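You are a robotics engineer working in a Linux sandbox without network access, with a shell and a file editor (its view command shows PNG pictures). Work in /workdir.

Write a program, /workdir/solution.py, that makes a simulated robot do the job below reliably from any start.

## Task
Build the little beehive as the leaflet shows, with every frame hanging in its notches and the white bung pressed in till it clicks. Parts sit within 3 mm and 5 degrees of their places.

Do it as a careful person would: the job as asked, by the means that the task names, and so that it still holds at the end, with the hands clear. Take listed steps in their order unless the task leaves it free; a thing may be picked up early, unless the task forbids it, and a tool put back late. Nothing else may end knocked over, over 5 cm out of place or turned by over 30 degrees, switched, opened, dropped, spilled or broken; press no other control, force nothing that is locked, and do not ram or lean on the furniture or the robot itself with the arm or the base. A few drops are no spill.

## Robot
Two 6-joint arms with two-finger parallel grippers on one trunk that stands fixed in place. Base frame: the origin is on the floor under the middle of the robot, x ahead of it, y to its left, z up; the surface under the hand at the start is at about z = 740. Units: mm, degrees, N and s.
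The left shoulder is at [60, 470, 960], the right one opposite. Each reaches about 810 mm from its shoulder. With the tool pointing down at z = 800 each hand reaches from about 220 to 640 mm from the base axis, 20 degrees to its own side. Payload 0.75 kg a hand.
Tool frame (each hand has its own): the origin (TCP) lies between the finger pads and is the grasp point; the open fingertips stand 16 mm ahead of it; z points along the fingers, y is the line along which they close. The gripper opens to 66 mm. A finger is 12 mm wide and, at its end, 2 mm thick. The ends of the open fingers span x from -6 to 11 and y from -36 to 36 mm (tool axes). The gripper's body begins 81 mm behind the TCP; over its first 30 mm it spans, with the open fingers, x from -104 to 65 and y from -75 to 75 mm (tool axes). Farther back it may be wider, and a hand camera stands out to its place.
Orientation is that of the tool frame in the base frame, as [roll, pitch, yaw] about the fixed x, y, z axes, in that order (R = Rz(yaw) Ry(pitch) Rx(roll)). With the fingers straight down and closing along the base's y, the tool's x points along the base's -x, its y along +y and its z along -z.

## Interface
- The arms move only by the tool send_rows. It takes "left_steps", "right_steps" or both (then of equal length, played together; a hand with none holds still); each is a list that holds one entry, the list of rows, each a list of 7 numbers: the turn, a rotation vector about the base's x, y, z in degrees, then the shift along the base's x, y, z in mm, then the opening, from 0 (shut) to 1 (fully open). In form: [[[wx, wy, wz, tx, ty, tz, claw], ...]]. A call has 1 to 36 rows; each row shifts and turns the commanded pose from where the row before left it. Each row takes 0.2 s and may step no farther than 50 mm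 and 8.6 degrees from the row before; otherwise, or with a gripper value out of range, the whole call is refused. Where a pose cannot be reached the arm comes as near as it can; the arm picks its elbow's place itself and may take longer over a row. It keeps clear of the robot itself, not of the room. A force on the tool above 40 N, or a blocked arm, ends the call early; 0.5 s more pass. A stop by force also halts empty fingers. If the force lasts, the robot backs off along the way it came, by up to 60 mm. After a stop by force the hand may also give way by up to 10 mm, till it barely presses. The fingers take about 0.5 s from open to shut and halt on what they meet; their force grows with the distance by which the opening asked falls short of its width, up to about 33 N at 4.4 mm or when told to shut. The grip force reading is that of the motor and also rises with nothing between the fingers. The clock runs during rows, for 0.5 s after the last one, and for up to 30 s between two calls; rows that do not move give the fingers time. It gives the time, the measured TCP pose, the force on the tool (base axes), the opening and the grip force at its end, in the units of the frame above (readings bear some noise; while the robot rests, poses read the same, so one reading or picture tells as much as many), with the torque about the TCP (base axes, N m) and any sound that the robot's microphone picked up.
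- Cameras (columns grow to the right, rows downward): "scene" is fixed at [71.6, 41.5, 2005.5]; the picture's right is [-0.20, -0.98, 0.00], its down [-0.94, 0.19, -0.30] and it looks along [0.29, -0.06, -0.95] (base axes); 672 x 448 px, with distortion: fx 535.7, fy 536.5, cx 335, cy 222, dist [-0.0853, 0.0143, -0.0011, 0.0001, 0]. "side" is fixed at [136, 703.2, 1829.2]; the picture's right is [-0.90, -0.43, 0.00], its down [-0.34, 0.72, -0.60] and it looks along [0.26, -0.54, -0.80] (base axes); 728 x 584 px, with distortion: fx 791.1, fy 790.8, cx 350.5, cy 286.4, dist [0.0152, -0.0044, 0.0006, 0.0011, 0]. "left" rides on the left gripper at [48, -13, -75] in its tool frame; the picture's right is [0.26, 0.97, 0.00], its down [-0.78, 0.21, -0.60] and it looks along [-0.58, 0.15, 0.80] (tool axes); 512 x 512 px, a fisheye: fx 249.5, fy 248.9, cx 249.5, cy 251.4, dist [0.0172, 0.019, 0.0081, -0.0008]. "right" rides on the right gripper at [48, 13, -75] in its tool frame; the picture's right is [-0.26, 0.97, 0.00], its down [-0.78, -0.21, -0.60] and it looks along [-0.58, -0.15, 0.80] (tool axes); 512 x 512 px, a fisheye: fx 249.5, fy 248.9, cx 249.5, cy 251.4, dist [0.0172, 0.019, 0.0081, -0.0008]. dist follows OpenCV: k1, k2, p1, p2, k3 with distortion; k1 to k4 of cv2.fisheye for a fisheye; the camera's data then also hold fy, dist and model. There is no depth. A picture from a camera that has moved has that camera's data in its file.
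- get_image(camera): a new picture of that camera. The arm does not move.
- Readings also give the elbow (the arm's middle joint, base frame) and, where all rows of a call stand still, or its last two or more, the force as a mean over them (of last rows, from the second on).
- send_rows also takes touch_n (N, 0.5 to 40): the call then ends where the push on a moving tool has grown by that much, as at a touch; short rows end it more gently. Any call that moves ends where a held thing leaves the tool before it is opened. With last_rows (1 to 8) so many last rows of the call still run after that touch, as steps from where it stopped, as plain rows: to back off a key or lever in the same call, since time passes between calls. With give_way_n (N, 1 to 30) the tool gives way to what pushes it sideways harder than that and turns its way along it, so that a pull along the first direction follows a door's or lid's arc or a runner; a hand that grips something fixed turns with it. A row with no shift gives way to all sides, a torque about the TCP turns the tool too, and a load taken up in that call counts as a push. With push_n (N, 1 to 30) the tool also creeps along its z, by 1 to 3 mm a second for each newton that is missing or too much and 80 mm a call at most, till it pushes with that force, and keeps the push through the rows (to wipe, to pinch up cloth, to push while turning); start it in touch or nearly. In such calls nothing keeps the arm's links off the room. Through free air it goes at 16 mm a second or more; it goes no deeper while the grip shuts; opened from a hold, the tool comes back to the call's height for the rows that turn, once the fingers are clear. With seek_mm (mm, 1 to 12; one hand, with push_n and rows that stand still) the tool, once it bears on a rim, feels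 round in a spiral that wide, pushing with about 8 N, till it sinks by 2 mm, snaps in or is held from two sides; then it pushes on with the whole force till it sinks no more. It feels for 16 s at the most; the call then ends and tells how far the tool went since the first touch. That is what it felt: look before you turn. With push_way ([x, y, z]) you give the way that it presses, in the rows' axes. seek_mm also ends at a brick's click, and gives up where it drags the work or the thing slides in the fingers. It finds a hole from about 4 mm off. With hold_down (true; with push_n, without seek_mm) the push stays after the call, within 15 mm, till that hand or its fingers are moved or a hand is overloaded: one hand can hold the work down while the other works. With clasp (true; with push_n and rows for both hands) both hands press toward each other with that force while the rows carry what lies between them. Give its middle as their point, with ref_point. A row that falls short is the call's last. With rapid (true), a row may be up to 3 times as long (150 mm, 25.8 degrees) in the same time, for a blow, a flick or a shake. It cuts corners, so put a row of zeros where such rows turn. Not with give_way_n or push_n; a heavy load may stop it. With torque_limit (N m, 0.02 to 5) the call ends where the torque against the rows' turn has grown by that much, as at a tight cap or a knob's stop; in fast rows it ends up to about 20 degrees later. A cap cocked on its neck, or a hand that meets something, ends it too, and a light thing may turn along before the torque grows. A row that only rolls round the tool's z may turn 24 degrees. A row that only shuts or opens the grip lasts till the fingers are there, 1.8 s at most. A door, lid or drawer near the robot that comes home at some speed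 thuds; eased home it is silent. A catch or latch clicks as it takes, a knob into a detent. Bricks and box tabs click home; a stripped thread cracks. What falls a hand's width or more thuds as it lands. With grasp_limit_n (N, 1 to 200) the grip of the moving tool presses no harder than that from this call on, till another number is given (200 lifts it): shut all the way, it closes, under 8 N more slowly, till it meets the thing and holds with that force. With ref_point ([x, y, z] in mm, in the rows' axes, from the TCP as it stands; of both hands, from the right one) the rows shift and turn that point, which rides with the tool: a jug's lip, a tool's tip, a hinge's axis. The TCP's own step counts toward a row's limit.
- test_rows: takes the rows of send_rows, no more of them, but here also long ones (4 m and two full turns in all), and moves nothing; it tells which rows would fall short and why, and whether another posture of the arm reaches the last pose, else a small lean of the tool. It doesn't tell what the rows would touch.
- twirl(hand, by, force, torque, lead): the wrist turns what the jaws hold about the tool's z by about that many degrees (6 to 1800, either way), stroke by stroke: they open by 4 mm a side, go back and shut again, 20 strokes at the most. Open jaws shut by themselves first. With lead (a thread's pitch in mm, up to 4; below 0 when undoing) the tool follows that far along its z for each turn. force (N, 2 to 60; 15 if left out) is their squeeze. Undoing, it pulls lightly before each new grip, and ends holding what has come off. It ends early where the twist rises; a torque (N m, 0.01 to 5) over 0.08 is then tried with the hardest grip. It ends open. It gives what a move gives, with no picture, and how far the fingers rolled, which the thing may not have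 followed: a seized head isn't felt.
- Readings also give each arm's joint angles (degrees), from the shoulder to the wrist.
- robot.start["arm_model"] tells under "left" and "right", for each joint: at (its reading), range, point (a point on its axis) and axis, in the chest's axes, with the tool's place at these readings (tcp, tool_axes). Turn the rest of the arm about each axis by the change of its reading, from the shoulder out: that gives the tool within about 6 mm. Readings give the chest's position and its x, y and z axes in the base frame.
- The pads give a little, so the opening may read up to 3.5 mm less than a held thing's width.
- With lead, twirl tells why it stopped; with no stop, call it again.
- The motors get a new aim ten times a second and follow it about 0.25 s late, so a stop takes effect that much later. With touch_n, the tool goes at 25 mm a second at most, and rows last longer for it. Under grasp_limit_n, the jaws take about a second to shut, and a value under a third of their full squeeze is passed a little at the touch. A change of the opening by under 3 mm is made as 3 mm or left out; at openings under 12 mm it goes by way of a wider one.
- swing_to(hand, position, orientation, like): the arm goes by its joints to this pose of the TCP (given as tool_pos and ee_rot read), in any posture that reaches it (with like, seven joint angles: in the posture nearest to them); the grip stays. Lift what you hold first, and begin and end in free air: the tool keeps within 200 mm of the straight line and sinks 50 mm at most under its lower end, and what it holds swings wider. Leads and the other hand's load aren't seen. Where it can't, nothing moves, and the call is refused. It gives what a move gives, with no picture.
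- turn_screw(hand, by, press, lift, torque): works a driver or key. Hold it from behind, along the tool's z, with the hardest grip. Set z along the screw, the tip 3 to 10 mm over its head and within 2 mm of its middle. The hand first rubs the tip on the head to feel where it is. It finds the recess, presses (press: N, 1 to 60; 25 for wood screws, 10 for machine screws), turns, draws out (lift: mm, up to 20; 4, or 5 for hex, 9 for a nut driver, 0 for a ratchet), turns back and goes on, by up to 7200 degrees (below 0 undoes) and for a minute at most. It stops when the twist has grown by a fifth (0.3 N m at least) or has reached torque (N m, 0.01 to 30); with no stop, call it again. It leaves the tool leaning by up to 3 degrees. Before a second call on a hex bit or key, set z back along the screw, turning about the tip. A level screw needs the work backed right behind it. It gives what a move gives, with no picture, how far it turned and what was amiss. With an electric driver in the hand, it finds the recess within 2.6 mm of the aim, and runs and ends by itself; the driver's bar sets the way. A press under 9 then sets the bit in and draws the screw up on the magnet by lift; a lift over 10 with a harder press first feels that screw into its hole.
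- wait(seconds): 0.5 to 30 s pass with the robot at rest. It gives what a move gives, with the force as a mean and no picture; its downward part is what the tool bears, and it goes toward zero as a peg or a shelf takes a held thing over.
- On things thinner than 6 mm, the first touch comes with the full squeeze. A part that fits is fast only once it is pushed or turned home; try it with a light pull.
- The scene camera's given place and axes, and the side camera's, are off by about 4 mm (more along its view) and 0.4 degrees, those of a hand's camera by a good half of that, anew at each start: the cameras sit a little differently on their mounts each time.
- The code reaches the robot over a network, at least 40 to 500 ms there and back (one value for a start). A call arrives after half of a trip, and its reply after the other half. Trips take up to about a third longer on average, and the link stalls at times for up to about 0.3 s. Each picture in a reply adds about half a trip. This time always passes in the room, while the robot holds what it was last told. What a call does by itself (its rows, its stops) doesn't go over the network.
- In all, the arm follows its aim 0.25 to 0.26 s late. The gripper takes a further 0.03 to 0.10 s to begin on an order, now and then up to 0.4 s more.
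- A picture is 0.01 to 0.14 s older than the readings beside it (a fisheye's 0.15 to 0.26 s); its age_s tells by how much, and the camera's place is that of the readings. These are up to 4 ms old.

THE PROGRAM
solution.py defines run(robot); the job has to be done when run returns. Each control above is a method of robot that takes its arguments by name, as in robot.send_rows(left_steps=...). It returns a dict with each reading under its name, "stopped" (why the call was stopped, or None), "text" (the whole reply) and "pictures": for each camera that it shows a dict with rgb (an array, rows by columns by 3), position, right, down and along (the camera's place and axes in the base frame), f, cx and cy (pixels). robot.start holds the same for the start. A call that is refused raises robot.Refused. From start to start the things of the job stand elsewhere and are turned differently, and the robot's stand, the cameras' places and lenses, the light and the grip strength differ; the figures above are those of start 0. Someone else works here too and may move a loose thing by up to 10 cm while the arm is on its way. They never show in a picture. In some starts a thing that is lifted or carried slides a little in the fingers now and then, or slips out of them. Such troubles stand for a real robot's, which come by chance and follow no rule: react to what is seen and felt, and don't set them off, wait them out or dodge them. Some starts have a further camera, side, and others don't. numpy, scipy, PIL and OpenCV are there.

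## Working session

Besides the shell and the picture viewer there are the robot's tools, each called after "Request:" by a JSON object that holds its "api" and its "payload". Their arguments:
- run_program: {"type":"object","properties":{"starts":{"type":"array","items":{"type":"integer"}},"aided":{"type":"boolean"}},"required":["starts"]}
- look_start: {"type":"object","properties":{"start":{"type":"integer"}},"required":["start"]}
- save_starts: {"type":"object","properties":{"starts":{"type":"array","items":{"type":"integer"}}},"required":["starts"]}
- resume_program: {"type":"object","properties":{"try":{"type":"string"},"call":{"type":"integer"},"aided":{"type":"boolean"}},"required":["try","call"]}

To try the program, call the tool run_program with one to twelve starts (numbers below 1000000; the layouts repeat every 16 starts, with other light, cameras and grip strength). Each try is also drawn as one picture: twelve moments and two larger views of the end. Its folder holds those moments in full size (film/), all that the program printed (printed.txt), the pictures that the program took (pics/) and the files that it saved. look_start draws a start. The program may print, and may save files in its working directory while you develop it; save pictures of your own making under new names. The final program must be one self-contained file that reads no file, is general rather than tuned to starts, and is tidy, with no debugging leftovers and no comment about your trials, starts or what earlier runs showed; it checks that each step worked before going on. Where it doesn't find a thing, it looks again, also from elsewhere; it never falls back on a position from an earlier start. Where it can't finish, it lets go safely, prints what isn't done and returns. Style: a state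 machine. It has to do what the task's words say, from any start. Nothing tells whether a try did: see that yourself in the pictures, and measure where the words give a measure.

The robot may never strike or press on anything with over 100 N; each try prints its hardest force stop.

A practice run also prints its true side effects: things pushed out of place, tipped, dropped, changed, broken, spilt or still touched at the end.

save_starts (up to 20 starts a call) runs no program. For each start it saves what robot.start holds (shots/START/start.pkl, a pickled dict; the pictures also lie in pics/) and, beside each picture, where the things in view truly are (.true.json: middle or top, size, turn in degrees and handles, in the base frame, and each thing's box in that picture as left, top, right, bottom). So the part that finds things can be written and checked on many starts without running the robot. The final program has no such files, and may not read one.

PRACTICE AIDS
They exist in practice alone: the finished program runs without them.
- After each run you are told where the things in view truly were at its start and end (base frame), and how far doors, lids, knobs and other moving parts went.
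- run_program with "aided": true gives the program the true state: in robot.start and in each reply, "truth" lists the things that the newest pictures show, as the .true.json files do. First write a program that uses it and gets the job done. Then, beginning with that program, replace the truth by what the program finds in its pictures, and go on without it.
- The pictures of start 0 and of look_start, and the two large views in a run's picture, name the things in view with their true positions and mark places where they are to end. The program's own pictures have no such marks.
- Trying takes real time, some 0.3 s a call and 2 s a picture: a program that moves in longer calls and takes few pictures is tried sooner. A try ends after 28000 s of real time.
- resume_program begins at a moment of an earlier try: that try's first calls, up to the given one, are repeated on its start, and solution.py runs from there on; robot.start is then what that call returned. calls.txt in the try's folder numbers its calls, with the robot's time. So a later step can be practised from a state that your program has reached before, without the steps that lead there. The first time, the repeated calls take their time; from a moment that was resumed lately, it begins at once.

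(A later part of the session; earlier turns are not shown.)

Request:
{"api": "run_program", "payload": {"starts": [172,173,174,175,180,183,184,187,192,194,197,206], "aided": true}}

```text
start 172: the program ran to its end; ended at 1880 s after 870 calls; force stops 0; side effects: none; picture: runs/028_start172/film.png
truly, at the start (base frame, mm): hive floor middle [563.0, -114.0, 809.0], turned -95.0 degrees; notched side wall middle [601.0, 224.0, 798.0], turned -92.0 degrees; notched side wall middle [653.0, 222.0, 798.0], turned -92.0 degrees; end wall middle [547.0, 158.0, 798.0], turned -92.0 degrees; entrance wall middle [548.0, 294.0, 798.0], turned -92.0 degrees; wax frame middle [374.0, 315.0, 808.0], turned -84.0 degrees; wax frame middle [379.0, 271.0, 808.0], turned -84.0 degrees; wax frame middle [384.0, 228.0, 808.0], turned -84.0 degrees; wax frame middle [389.0, 184.0, 808.0], turned -84.0 degrees; queen excluder middle [393.0, 140.0, 802.0], turned -84.0 degrees; candy feeder middle [436.0, -195.0, 782.0], turned -176.0 degrees; entrance gate middle [313.0, -62.0, 770.0], turned -91.0 degrees; crown board middle [399.0, -403.0, 751.0], turned -87.0 degrees; hive roof middle [604.0, -433.0, 768.0], turned -91.0 degrees; feed hole bung middle [431.0, -49.0, 750.0], turned -78.0 degrees; small parts block middle [323.0, -89.0, 753.0], turned -91.0 degrees
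truly, at the end (base frame, mm): hive floor middle [535.0, -61.0, 809.0], turned -119.0 degrees; notched side wall middle [580.0, -108.0, 802.0], turned -119.0 degrees; notched side wall middle [472.0, -49.0, 802.0], turned -119.0 degrees; end wall middle [474.0, -172.0, 802.0], turned -29.0 degrees; entrance wall middle [579.0, 19.0, 802.0], turned 151.0 degrees; wax frame middle [546.0, -40.0, 809.0], turned -118.0 degrees; wax frame middle [531.0, -70.0, 809.0], turned -118.0 degrees; wax frame middle [512.0, -99.0, 809.0], turned -119.0 degrees; queen excluder middle [503.0, -121.0, 803.0], turned -119.0 degrees; candy feeder middle [489.0, -146.0, 794.0], turned -119.0 degrees; entrance gate middle [585.0, 31.0, 778.0], turned 151.0 degrees; crown board middle [527.0, -79.0, 863.0], turned -119.0 degrees; hive roof middle [526.0, -79.0, 876.0], turned -119.0 degrees; feed hole bung middle [490.0, -145.0, 862.0], turned -77.0 degrees
The hive is built.

start 173: the program ran to its end; ended at 1242 s after 771 calls; force stops 0; side effects: none; picture: runs/028_start173/film.png
truly, at the start (base frame, mm): hive floor middle [477.0, -13.0, 809.0], turned -87.0 degrees; notched side wall middle [559.0, 341.0, 798.0], turned -98.0 degrees; notched side wall middle [611.0, 334.0, 798.0], turned -98.0 degrees; end wall middle [498.0, 282.0, 798.0], turned -98.0 degrees; entrance wall middle [514.0, 417.0, 798.0], turned -98.0 degrees; wax frame middle [358.0, 418.0, 808.0], turned -84.0 degrees; wax frame middle [363.0, 374.0, 808.0], turned -84.0 degrees; wax frame middle [367.0, 331.0, 808.0], turned -84.0 degrees; wax frame middle [372.0, 287.0, 808.0], turned -84.0 degrees; queen excluder middle [377.0, 243.0, 802.0], turned -84.0 degrees;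 candy feeder middle [325.0, -109.0, 782.0], turned 168.0 degrees; entrance gate middle [314.0, 82.0, 770.0], turned -91.0 degrees; crown board middle [428.0, -415.0, 751.0], turned -103.0 degrees; hive roof middle [624.0, -385.0, 768.0], turned 90.0 degrees; feed hole bung middle [600.0, -65.0, 750.0], turned 21.0 degrees; small parts block middle [324.0, 55.0, 753.0], turned -91.0 degrees
truly, at the end (base frame, mm): hive floor middle [446.0, 70.0, 809.0], turned -95.0 degrees; notched side wall middle [506.0, 45.0, 802.0], turned -95.0 degrees; notched side wall middle [383.0, 56.0, 802.0], turned -95.0 degrees; end wall middle [435.0, -56.0, 802.0], turned -5.0 degrees; entrance wall middle [454.0, 161.0, 802.0], turned 175.0 degrees; wax frame middle [451.0, 127.0, 809.0], turned -95.0 degrees; wax frame middle [448.0, 94.0, 809.0], turned -95.0 degrees; wax frame middle [445.0, 60.0, 809.0], turned -95.0 degrees; wax frame middle [443.0, 26.0, 809.0], turned -95.0 degrees; queen excluder middle [441.0, 2.0, 803.0], turned -95.0 degrees; candy feeder middle [438.0, -26.0, 794.0], turned 85.0 degrees; entrance gate middle [455.0, 174.0, 778.0], turned 175.0 degrees; crown board middle [444.0, 50.0, 863.0], turned -95.0 degrees; hive roof middle [444.0, 50.0, 876.0], turned -95.0 degrees; feed hole bung middle [438.0, -25.0, 862.0], turned -58.0 degrees; frame cradle middle [367.0, 331.0, 791.0], turned -84.0 degrees
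The hive is built.

start 174: the program ran to its end; ended at 1237 s after 794 calls; force stops 0; side effects: none; picture: runs/028_start174/film.png
truly, at the start (base frame, mm): hive floor middle [567.0, -21.0, 809.0], turned 88.0 degrees; notched side wall middle [585.0, 338.0, 798.0], turned -87.0 degrees; notched side wall middle [637.0, 340.0, 798.0], turned -87.0 degrees; end wall middle [536.0, 267.0, 798.0], turned -87.0 degrees; entrance wall middle [525.0, 403.0, 798.0], turned -87.0 degrees; wax frame middle [408.0, 393.0, 808.0], turned -101.0 degrees; wax frame middle [399.0, 349.0, 808.0], turned -101.0 degrees; wax frame middle [391.0, 306.0, 808.0], turned -101.0 degrees; wax frame middle [383.0, 263.0, 808.0], turned -101.0 degrees; queen excluder middle [375.0, 220.0, 802.0], turned -101.0 degrees; candy feeder middle [314.0, -96.0, 782.0], turned -174.0 degrees; entrance gate middle [403.0, 105.0, 770.0], turned -120.0 degrees; crown board middle [357.0, -321.0, 751.0], turned -89.0 degrees; hive roof middle [573.0, -337.0, 768.0], turned -101.0 degrees; feed hole bung middle [435.0, -148.0, 750.0], turned 139.0 degrees; small parts block middle [398.0, 76.0, 753.0], turned -120.0 degrees
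truly, at the end (base frame, mm): hive floor middle [512.0, 58.0, 809.0], turned -110.0 degrees; notched side wall middle [564.0, 18.0, 802.0], turned -110.0 degrees; notched side wall middle [447.0, 60.0, 802.0], turned -110.0 degrees; end wall middle [468.0, -61.0, 802.0], turned -20.0 degrees; entrance wall middle [544.0, 144.0, 802.0], turned 160.0 degrees; wax frame middle [532.0, 113.0, 809.0], turned -110.0 degrees; wax frame middle [520.0, 80.0, 809.0], turned -110.0 degrees; wax frame middle [496.0, 17.0, 809.0], turned -110.0 degrees; queen excluder middle [489.0, -6.0, 803.0], turned -109.0 degrees; candy feeder middle [478.0, -32.0, 794.0], turned -110.0 degrees; entrance gate middle [549.0, 156.0, 778.0], turned 160.0 degrees; crown board middle [505.0, 39.0, 863.0], turned -110.0 degrees; hive roof middle [506.0, 40.0, 876.0], turned -110.0 degrees; feed hole bung middle [479.0, -32.0, 862.0], turned 109.0 degrees; frame cradle middle [391.0, 306.0, 791.0], turned -101.0 degrees
The hive is built.

start 175: the program ran to its end; ended at 1542 s after 900 calls; force stops 0; side effects: none; picture: runs/028_start175/film.png
truly, at the start (base frame, mm): hive floor middle [537.0, -52.0, 809.0], turned -3.0 degrees; notched side wall middle [584.0, 314.0, 798.0], turned -106.0 degrees; notched side wall middle [634.0, 299.0, 798.0], turned -106.0 degrees; end wall middle [515.0, 263.0, 798.0], turned -106.0 degrees; entrance wall middle [549.0, 395.0, 798.0], turned -106.0 degrees; wax frame middle [366.0, 415.0, 808.0], turned -88.0 degrees; wax frame middle [368.0, 371.0, 808.0], turned -88.0 degrees; wax frame middle [369.0, 327.0, 808.0], turned -88.0 degrees; wax frame middle [371.0, 283.0, 808.0], turned -88.0 degrees; queen excluder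 middle [373.0, 239.0, 802.0], turned -88.0 degrees; candy feeder middle [326.0, -113.0, 782.0], turned 16.0 degrees; entrance gate middle [323.0, 138.0, 770.0], turned -80.0 degrees; crown board middle [355.0, -337.0, 751.0], turned -95.0 degrees; hive roof middle [599.0, -363.0, 768.0], turned 26.0 degrees; feed hole bung middle [497.0, 78.0, 750.0], turned 94.0 degrees; frame cradle middle [369.0, 327.0, 791.0], turned -88.0 degrees
truly, at the end (base frame, mm): hive floor middle [401.0, -29.0, 809.0], turned 0.0 degrees; notched side wall middle [422.0, 33.0, 802.0], turned 0.0 degrees; notched side wall middle [422.0, -91.0, 802.0], turned 0.0 degrees; end wall middle [528.0, -30.0, 802.0], turned -90.0 degrees; entrance wall middle [310.0, -29.0, 802.0], turned -90.0 degrees; wax frame middle [344.0, -29.0, 809.0], turned 180.0 degrees; wax frame middle [379.0, -30.0, 809.0], turned 180.0 degrees; wax frame middle [412.0, -29.0, 809.0], turned -180.0 degrees; wax frame middle [445.0, -29.0, 809.0], turned 180.0 degrees; queen excluder middle [471.0, -30.0, 803.0], turned 180.0 degrees; candy feeder middle [499.0, -30.0, 794.0], turned 0.0 degrees; entrance gate middle [297.0, -28.0, 778.0], turned -90.0 degrees; crown board middle [420.0, -28.0, 863.0], turned 0.0 degrees; hive roof middle [421.0, -30.0, 876.0], turned 0.0 degrees; feed hole bung middle [496.0, -28.0, 862.0], turned 124.0 degrees; frame cradle middle [369.0, 327.0, 791.0], turned -88.0 degrees
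Setback: the floor is not where it was
The hive is built.

start 180: the program ran to its end; ended at 1547 s after 990 calls; force stops 0; side effects: none; picture: runs/028_start180/film.png
truly, at the start (base frame, mm): hive floor middle [453.0, -60.0, 809.0], turned -96.0 degrees; notched side wall middle [544.0, 282.0, 798.0], turned -90.0 degrees; notched side wall middle [596.0, 282.0, 798.0], turned -90.0 degrees; end wall middle [492.0, 214.0, 798.0], turned -90.0 degrees; entrance wall middle [488.0, 350.0, 798.0], turned -90.0 degrees; wax frame middle [357.0, 411.0, 808.0], turned -81.0 degrees; wax frame middle [363.0, 368.0, 808.0], turned -81.0 degrees; wax frame middle [370.0, 325.0, 808.0], turned -81.0 degrees; wax frame middle [377.0, 281.0, 808.0], turned -81.0 degrees; queen excluder middle [384.0, 238.0, 802.0], turned -81.0 degrees; candy feeder middle [615.0, -144.0, 782.0], turned -19.0 degrees; entrance gate middle [291.0, 70.0, 770.0], turned -103.0 degrees; crown board middle [333.0, -414.0, 751.0], turned -99.0 degrees; hive roof middle [549.0, -406.0, 768.0], turned -95.0 degrees; feed hole bung middle [626.0, 51.0, 750.0], turned 5.0 degrees; frame cradle middle [370.0, 325.0, 791.0], turned -81.0 degrees
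truly, at the end (base frame, mm): hive floor middle [403.0, -25.0, 809.0], turned -119.0 degrees; notched side wall middle [448.0, -73.0, 802.0], turned -119.0 degrees; notched side wall middle [340.0, -13.0, 802.0], turned -119.0 degrees; end wall middle [341.0, -136.0, 802.0], turned -29.0 degrees; entrance wall middle [447.0, 54.0, 802.0], turned 151.0 degrees; wax frame middle [432.0, 24.0, 809.0], turned -119.0 degrees; wax frame middle [415.0, -6.0, 809.0], turned -119.0 degrees; wax frame middle [400.0, -35.0, 809.0], turned -119.0 degrees; wax frame middle [382.0, -64.0, 809.0], turned -119.0 degrees; queen excluder middle [369.0, -84.0, 803.0], turned -119.0 degrees; candy feeder middle [357.0, -110.0, 794.0], turned -118.0 degrees; entrance gate middle [453.0, 65.0, 778.0], turned 151.0 degrees; crown board middle [394.0, -42.0, 863.0], turned -119.0 degrees; hive roof middle [394.0, -43.0, 876.0], turned 61.0 degrees; frame cradle middle [370.0, 324.0, 791.0], turned -81.0 degrees
Setback: the feeder does not go in
The hive is built.

start 183: the program ran to its end; ended at 570 s after 287 calls; force stops 0; side effects: none; picture: runs/028_start183/film.png
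truly, at the start (base frame, mm): hive floor middle [595.0, -111.0, 809.0], turned -165.0 degrees; notched side wall middle [643.0, 214.0, 798.0], turned -89.0 degrees; notched side wall middle [695.0, 215.0, 798.0], turned -89.0 degrees; end wall middle [592.0, 145.0, 798.0], turned -89.0 degrees; entrance wall middle [586.0, 281.0, 798.0], turned -89.0 degrees; wax frame middle [414.0, 383.0, 808.0], turned -75.0 degrees; wax frame middle [425.0, 341.0, 808.0], turned -75.0 degrees; wax frame middle [437.0, 298.0, 808.0], turned -75.0 degrees; wax frame middle [448.0, 256.0, 808.0], turned -75.0 degrees; queen excluder middle [460.0, 213.0, 802.0], turned -75.0 degrees; candy feeder middle [390.0, -108.0, 782.0], turned -5.0 degrees; entrance gate middle [460.0, 116.0, 770.0], turned -80.0 degrees; crown board middle [433.0, -351.0, 751.0], turned -88.0 degrees; hive roof middle [650.0, -475.0, 768.0], turned 99.0 degrees; feed hole bung middle [584.0, 36.0, 750.0], turned 173.0 degrees; frame cradle middle [437.0, 298.0, 791.0], turned -75.0 degrees
truly, at the end (base frame, mm): hive floor middle [536.0, -110.0, 809.0], turned -57.0 degrees; notched side wall middle [599.0, -94.0, 802.0], turned -57.0 degrees; notched side wall middle [659.0, 219.0, 798.0], turned -88.0 degrees; end wall middle [589.0, 146.0, 798.0], turned -88.0 degrees; entrance wall middle [579.0, 281.0, 798.0], turned -88.0 degrees; wax frame middle [414.0, 383.0, 808.0], turned -75.0 degrees; wax frame middle [425.0, 341.0, 808.0], turned -75.0 degrees; wax frame middle [437.0, 298.0, 808.0], turned -75.0 degrees; wax frame middle [448.0, 256.0, 808.0], turned -75.0 degrees; queen excluder middle [460.0, 213.0, 802.0], turned -75.0 degrees; candy feeder middle [389.0, -108.0, 782.0], turned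 -5.0 degrees; entrance gate middle [459.0, 117.0, 769.0], turned -79.0 degrees; crown board middle [433.0, -351.0, 751.0], turned -88.0 degrees; hive roof middle [650.0, -475.0, 768.0], turned 99.0 degrees; feed hole bung middle [584.0, 36.0, 750.0], turned 173.0 degrees; frame cradle middle [437.0, 298.0, 791.0], turned -75.0 degrees
Setback: the left arm is at the end of its reach
Setback: the left arm is at the end of its reach
Setback: the left arm is at the end of its reach
Setback: the left arm is at the end of its reach
Setback: the left arm is at the end of its reach
Setback: the left arm is at the end of its reach
Setback: the left arm is at the end of its reach
Setback: the left arm is at the end of its reach
Setback: the left arm is at the end of its reach
Setback: the left arm is at the end of its reach
Setback: the left arm is at the end of its reach
Setback: the left arm is at the end of its reach
Not fitted: side wall, end wall, entrance wall, gate, feeder, excluder, frame, frame, frame, frame, crown board, bung, roof

start 184: the program ran to its end; ended at 1261 s after 831 calls; force stops 0; side effects: none; picture: runs/028_start184/film.png
truly, at the start (base frame, mm): hive floor middle [538.0, -3.0, 809.0], turned -90.0 degrees; notched side wall middle [570.0, 350.0, 798.0], turned -82.0 degrees; notched side wall middle [621.0, 357.0, 798.0], turned -82.0 degrees; end wall middle [527.0, 276.0, 798.0], turned -82.0 degrees; entrance wall middle [505.0, 410.0, 798.0], turned -82.0 degrees; wax frame middle [388.0, 371.0, 808.0], turned -96.0 degrees; wax frame middle [383.0, 327.0, 808.0], turned -96.0 degrees; wax frame middle [378.0, 284.0, 808.0], turned -96.0 degrees; wax frame middle [374.0, 240.0, 808.0], turned -96.0 degrees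; queen excluder middle [369.0, 196.0, 802.0], turned -96.0 degrees; candy feeder middle [374.0, -111.0, 782.0], turned 173.0 degrees; entrance gate middle [386.0, 56.0, 770.0], turned -105.0 degrees; crown board middle [363.0, -338.0, 751.0], turned 88.0 degrees; hive roof middle [574.0, -363.0, 768.0], turned -72.0 degrees; feed hole bung middle [658.0, 115.0, 750.0], turned -129.0 degrees; frame cradle middle [378.0, 284.0, 791.0], turned -96.0 degrees
truly, at the end (base frame, mm): hive floor middle [506.0, -15.0, 809.0], turned -118.0 degrees; notched side wall middle [552.0, -61.0, 802.0], turned -118.0 degrees; notched side wall middle [442.0, -3.0, 802.0], turned -118.0 degrees; end wall middle [448.0, -128.0, 802.0], turned -27.0 degrees; entrance wall middle [547.0, 66.0, 802.0], turned 153.0 degrees; wax frame middle [534.0, 37.0, 809.0], turned -117.0 degrees; wax frame middle [518.0, 7.0, 809.0], turned -117.0 degrees; wax frame middle [502.0, -23.0, 809.0], turned -117.0 degrees; wax frame middle [487.0, -53.0, 809.0], turned -117.0 degrees; queen excluder middle [475.0, -74.0, 803.0], turned -117.0 degrees; candy feeder middle [464.0, -101.0, 794.0], turned -117.0 degrees; entrance gate middle [553.0, 78.0, 778.0], turned 153.0 degrees; crown board middle [497.0, -33.0, 863.0], turned -118.0 degrees; hive roof middle [497.0, -32.0, 876.0], turned 63.0 degrees; feed hole bung middle [462.0, -100.0, 862.0], turned -130.0 degrees; frame cradle middle [378.0, 284.0, 791.0], turned -96.0 degrees
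The hive is built.

start 187: the program ran to its end; ended at 1572 s after 906 calls; force stops 0; side effects: none; picture: runs/028_start187/film.png
truly, at the start (base frame, mm): hive floor middle [539.0, -76.0, 809.0], turned -88.0 degrees; notched side wall middle [559.0, 253.0, 798.0], turned -84.0 degrees; notched side wall middle [611.0, 259.0, 798.0], turned -84.0 degrees; end wall middle [515.0, 180.0, 798.0], turned -84.0 degrees; entrance wall middle [496.0, 315.0, 798.0], turned -84.0 degrees; wax frame middle [373.0, 365.0, 808.0], turned -92.0 degrees; wax frame middle [372.0, 321.0, 808.0], turned -92.0 degrees; wax frame middle [370.0, 277.0, 808.0], turned -92.0 degrees; wax frame middle [369.0, 233.0, 808.0], turned -92.0 degrees; queen excluder middle [368.0, 189.0, 802.0], turned -92.0 degrees; candy feeder middle [355.0, -133.0, 782.0], turned 13.0 degrees; entrance gate middle [378.0, 35.0, 770.0], turned -92.0 degrees; crown board middle [369.0, -429.0, 751.0], turned -82.0 degrees; hive roof middle [569.0, -453.0, 768.0], turned 81.0 degrees; feed hole bung middle [344.0, -275.0, 750.0], turned 102.0 degrees; small parts block middle [388.0, 8.0, 753.0], turned -92.0 degrees
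truly, at the end (base frame, mm): hive floor middle [524.0, -47.0, 809.0], turned -125.0 degrees; notched side wall middle [563.0, -100.0, 802.0], turned -125.0 degrees; notched side wall middle [461.0, -29.0, 802.0], turned -125.0 degrees; entrance wall middle [577.0, 28.0, 802.0], turned 145.0 degrees; wax frame middle [557.0, -1.0, 809.0], turned -125.0 degrees; candy feeder middle [469.0, -126.0, 794.0], turned 55.0 degrees; entrance gate middle [584.0, 39.0, 778.0], turned 145.0 degrees; crown board middle [512.0, -63.0, 863.0], turned -125.0 degrees; hive roof middle [514.0, -64.0, 876.0], turned 55.0 degrees; feed hole bung middle [468.0, -125.0, 862.0], turned 17.0 degrees
Setback: the crown board is not where it was
Setback: the right arm is at the end of its reach
Setback: the right arm is at the end of its reach
Setback: the left hand finds no free way out
The hive is built.

start 192: the program ran to its end; ended at 1516 s after 887 calls; force stops 0; side effects: none; picture: runs/028_start192/film.png
truly, at the start (base frame, mm): hive floor middle [544.0, -141.0, 809.0], turned -170.0 degrees; notched side wall middle [572.0, 196.0, 798.0], turned -84.0 degrees; notched side wall middle [624.0, 201.0, 798.0], turned -84.0 degrees; end wall middle [527.0, 123.0, 798.0], turned -84.0 degrees; entrance wall middle [510.0, 258.0, 798.0], turned -84.0 degrees; wax frame middle [383.0, 355.0, 808.0], turned -84.0 degrees; wax frame middle [387.0, 311.0, 808.0], turned -84.0 degrees; wax frame middle [391.0, 267.0, 808.0], turned -84.0 degrees; wax frame middle [396.0, 224.0, 808.0], turned -84.0 degrees; queen excluder middle [400.0, 180.0, 802.0], turned -84.0 degrees; candy feeder middle [353.0, -162.0, 782.0], turned -1.0 degrees; entrance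 gate middle [317.0, 52.0, 770.0], turned -80.0 degrees; crown board middle [364.0, -383.0, 751.0], turned -86.0 degrees; hive roof middle [581.0, -421.0, 768.0], turned 85.0 degrees; feed hole bung middle [479.0, 6.0, 750.0], turned -103.0 degrees; frame cradle middle [391.0, 267.0, 791.0], turned -84.0 degrees
truly, at the end (base frame, mm): hive floor middle [435.0, -77.0, 809.0], turned 34.0 degrees; notched side wall middle [418.0, -14.0, 802.0], turned 34.0 degrees; notched side wall middle [488.0, -116.0, 802.0], turned 34.0 degrees; end wall middle [541.0, -5.0, 802.0], turned -56.0 degrees; entrance wall middle [360.0, -127.0, 802.0], turned -56.0 degrees; wax frame middle [389.0, -108.0, 809.0], turned -146.0 degrees; wax frame middle [416.0, -89.0, 809.0], turned -146.0 degrees; wax frame middle [444.0, -71.0, 809.0], turned -146.0 degrees; wax frame middle [473.0, -51.0, 809.0], turned -145.0 degrees; queen excluder middle [493.0, -37.0, 803.0], turned -146.0 degrees; candy feeder middle [518.0, -23.0, 794.0], turned 34.0 degrees; entrance gate middle [349.0, -134.0, 778.0], turned -56.0 degrees; crown board middle [453.0, -65.0, 863.0], turned 34.0 degrees; hive roof middle [451.0, -66.0, 876.0], turned 34.0 degrees; feed hole bung middle [516.0, -22.0, 862.0], turned -126.0 degrees
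The hive is built.

start 194: the program ran to its end; ended at 1836 s after 970 calls; force stops 0; side effects: none; picture: runs/028_start194/film.png
truly, at the start (base frame, mm): hive floor middle [566.0, -108.0, 809.0], turned -90.0 degrees; notched side wall middle [549.0, 217.0, 798.0], turned -92.0 degrees; notched side wall middle [601.0, 215.0, 798.0], turned -92.0 degrees; end wall middle [495.0, 150.0, 798.0], turned -92.0 degrees; entrance wall middle [495.0, 286.0, 798.0], turned -92.0 degrees; wax frame middle [356.0, 319.0, 808.0], turned -86.0 degrees; wax frame middle [359.0, 275.0, 808.0], turned -86.0 degrees; wax frame middle [362.0, 231.0, 808.0], turned -86.0 degrees; wax frame middle [365.0, 187.0, 808.0], turned -86.0 degrees; queen excluder middle [368.0, 143.0, 802.0], turned -86.0 degrees; candy feeder middle [427.0, 5.0, 782.0], turned -14.0 degrees; entrance gate middle [315.0, -48.0, 770.0], turned -78.0 degrees; crown board middle [450.0, -450.0, 751.0], turned -67.0 degrees; hive roof middle [685.0, -490.0, 768.0], turned -92.0 degrees; feed hole bung middle [410.0, -192.0, 750.0], turned 35.0 degrees; frame cradle middle [362.0, 231.0, 791.0], turned -86.0 degrees
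truly, at the end (base frame, mm): hive floor middle [510.0, -32.0, 809.0], turned 17.0 degrees; notched side wall middle [512.0, 33.0, 802.0], turned 17.0 degrees; notched side wall middle [548.0, -86.0, 802.0], turned 17.0 degrees; end wall middle [632.0, 6.0, 802.0], turned -73.0 degrees; entrance wall middle [424.0, -59.0, 802.0], turned -73.0 degrees; wax frame middle [455.0, -49.0, 809.0], turned -163.0 degrees; wax frame middle [488.0, -41.0, 809.0], turned -163.0 degrees; wax frame middle [519.0, -29.0, 809.0], turned -163.0 degrees; wax frame middle [553.0, -20.0, 809.0], turned -163.0 degrees; queen excluder middle [577.0, -12.0, 803.0], turned -163.0 degrees; candy feeder middle [605.0, -6.0, 794.0], turned -163.0 degrees; entrance gate middle [411.0, -63.0, 778.0], turned -73.0 degrees; crown board middle [529.0, -26.0, 863.0], turned 18.0 degrees; hive roof middle [530.0, -27.0, 876.0], turned -163.0 degrees; feed hole bung middle [601.0, -3.0, 862.0], turned -81.0 degrees
The hive is built.

start 197: the program ran to its end; ended at 1749 s after 941 calls; force stops 0; side effects: none; picture: runs/028_start197/film.png
truly, at the start (base frame, mm): hive floor middle [540.0, -48.0, 809.0], turned 2.0 degrees; notched side wall middle [552.0, 251.0, 798.0], turned -90.0 degrees; notched side wall middle [604.0, 251.0, 798.0], turned -90.0 degrees; end wall middle [500.0, 183.0, 798.0], turned -90.0 degrees; entrance wall middle [496.0, 319.0, 798.0], turned -90.0 degrees; wax frame middle [391.0, 329.0, 808.0], turned -96.0 degrees; wax frame middle [386.0, 285.0, 808.0], turned -96.0 degrees; wax frame middle [382.0, 241.0, 808.0], turned -96.0 degrees; wax frame middle [378.0, 197.0, 808.0], turned -96.0 degrees; queen excluder middle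 [373.0, 154.0, 802.0], turned -96.0 degrees; candy feeder middle [401.0, -232.0, 782.0], turned 138.0 degrees; entrance gate middle [328.0, 42.0, 770.0], turned -86.0 degrees; crown board middle [415.0, -439.0, 751.0], turned -76.0 degrees; hive roof middle [738.0, -470.0, 768.0], turned 27.0 degrees; feed hole bung middle [299.0, -183.0, 750.0], turned 26.0 degrees; small parts block middle [341.0, 15.0, 753.0], turned -86.0 degrees
truly, at the end (base frame, mm): hive floor middle [472.0, -31.0, 809.0], turned -111.0 degrees; notched side wall middle [523.0, -71.0, 802.0], turned -111.0 degrees; notched side wall middle [407.0, -27.0, 802.0], turned -111.0 degrees; end wall middle [427.0, -150.0, 802.0], turned -21.0 degrees; wax frame middle [492.0, 24.0, 809.0], turned -111.0 degrees; wax frame middle [455.0, -71.0, 809.0], turned -111.0 degrees; queen excluder middle [448.0, -94.0, 803.0], turned -110.0 degrees; candy feeder middle [437.0, -122.0, 794.0], turned -111.0 degrees; entrance gate middle [508.0, 67.0, 778.0], turned 159.0 degrees; crown board middle [466.0, -49.0, 863.0], turned -111.0 degrees; hive roof middle [465.0, -49.0, 876.0], turned 69.0 degrees; feed hole bung middle [439.0, -120.0, 862.0], turned 94.0 degrees
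Setback: the right arm stopped: stopped in row 6 (right hand): the held thing left the tool; the commanded pose is now the measured one
Setback: the left arm stopped: stopped in row 7 (left hand): the held thing left the tool; the commanded pose is now the measured one
The hive is built.

start 206: the program ran to its end; ended at 1652 s after 883 calls; force stops 0; side effects: none; picture: runs/028_start206/film.png
truly, at the start (base frame, mm): hive floor middle [567.0, -21.0, 809.0], turned 88.0 degrees; notched side wall middle [585.0, 338.0, 798.0], turned -87.0 degrees; notched side wall middle [637.0, 340.0, 798.0], turned -87.0 degrees; end wall middle [536.0, 267.0, 798.0], turned -87.0 degrees; entrance wall middle [525.0, 403.0, 798.0], turned -87.0 degrees; wax frame middle [408.0, 393.0, 808.0], turned -101.0 degrees; wax frame middle [399.0, 349.0, 808.0], turned -101.0 degrees; wax frame middle [391.0, 306.0, 808.0], turned -101.0 degrees; wax frame middle [383.0, 263.0, 808.0], turned -101.0 degrees; queen excluder middle [375.0, 220.0, 802.0], turned -101.0 degrees; candy feeder middle [314.0, -96.0, 782.0], turned -174.0 degrees; entrance gate middle [403.0, 105.0, 770.0], turned -120.0 degrees; crown board middle [357.0, -321.0, 751.0], turned -89.0 degrees; hive roof middle [573.0, -337.0, 768.0], turned -101.0 degrees; feed hole bung middle [435.0, -148.0, 750.0], turned 139.0 degrees; frame cradle middle [391.0, 306.0, 791.0], turned -101.0 degrees
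truly, at the end (base frame, mm): hive floor middle [520.0, 55.0, 809.0], turned -102.0 degrees; notched side wall middle [577.0, 23.0, 802.0], turned -102.0 degrees; notched side wall middle [455.0, 48.0, 802.0], turned -102.0 degrees; end wall middle [493.0, -68.0, 802.0], turned -12.0 degrees; entrance wall middle [540.0, 145.0, 802.0], turned 168.0 degrees; wax frame middle [532.0, 112.0, 809.0], turned -102.0 degrees; wax frame middle [518.0, 45.0, 809.0], turned -102.0 degrees; wax frame middle [511.0, 11.0, 809.0], turned -102.0 degrees; queen excluder middle [505.0, -12.0, 803.0], turned -102.0 degrees; candy feeder middle [501.0, -39.0, 794.0], turned -103.0 degrees; entrance gate middle [542.0, 158.0, 778.0], turned 168.0 degrees; crown board middle [517.0, 37.0, 863.0], turned -102.0 degrees; hive roof middle [516.0, 36.0, 876.0], turned -102.0 degrees; feed hole bung middle [501.0, -37.0, 862.0], turned -38.0 degrees; frame cradle middle [391.0, 306.0, 791.0], turned -101.0 degrees
The hive is built.
```

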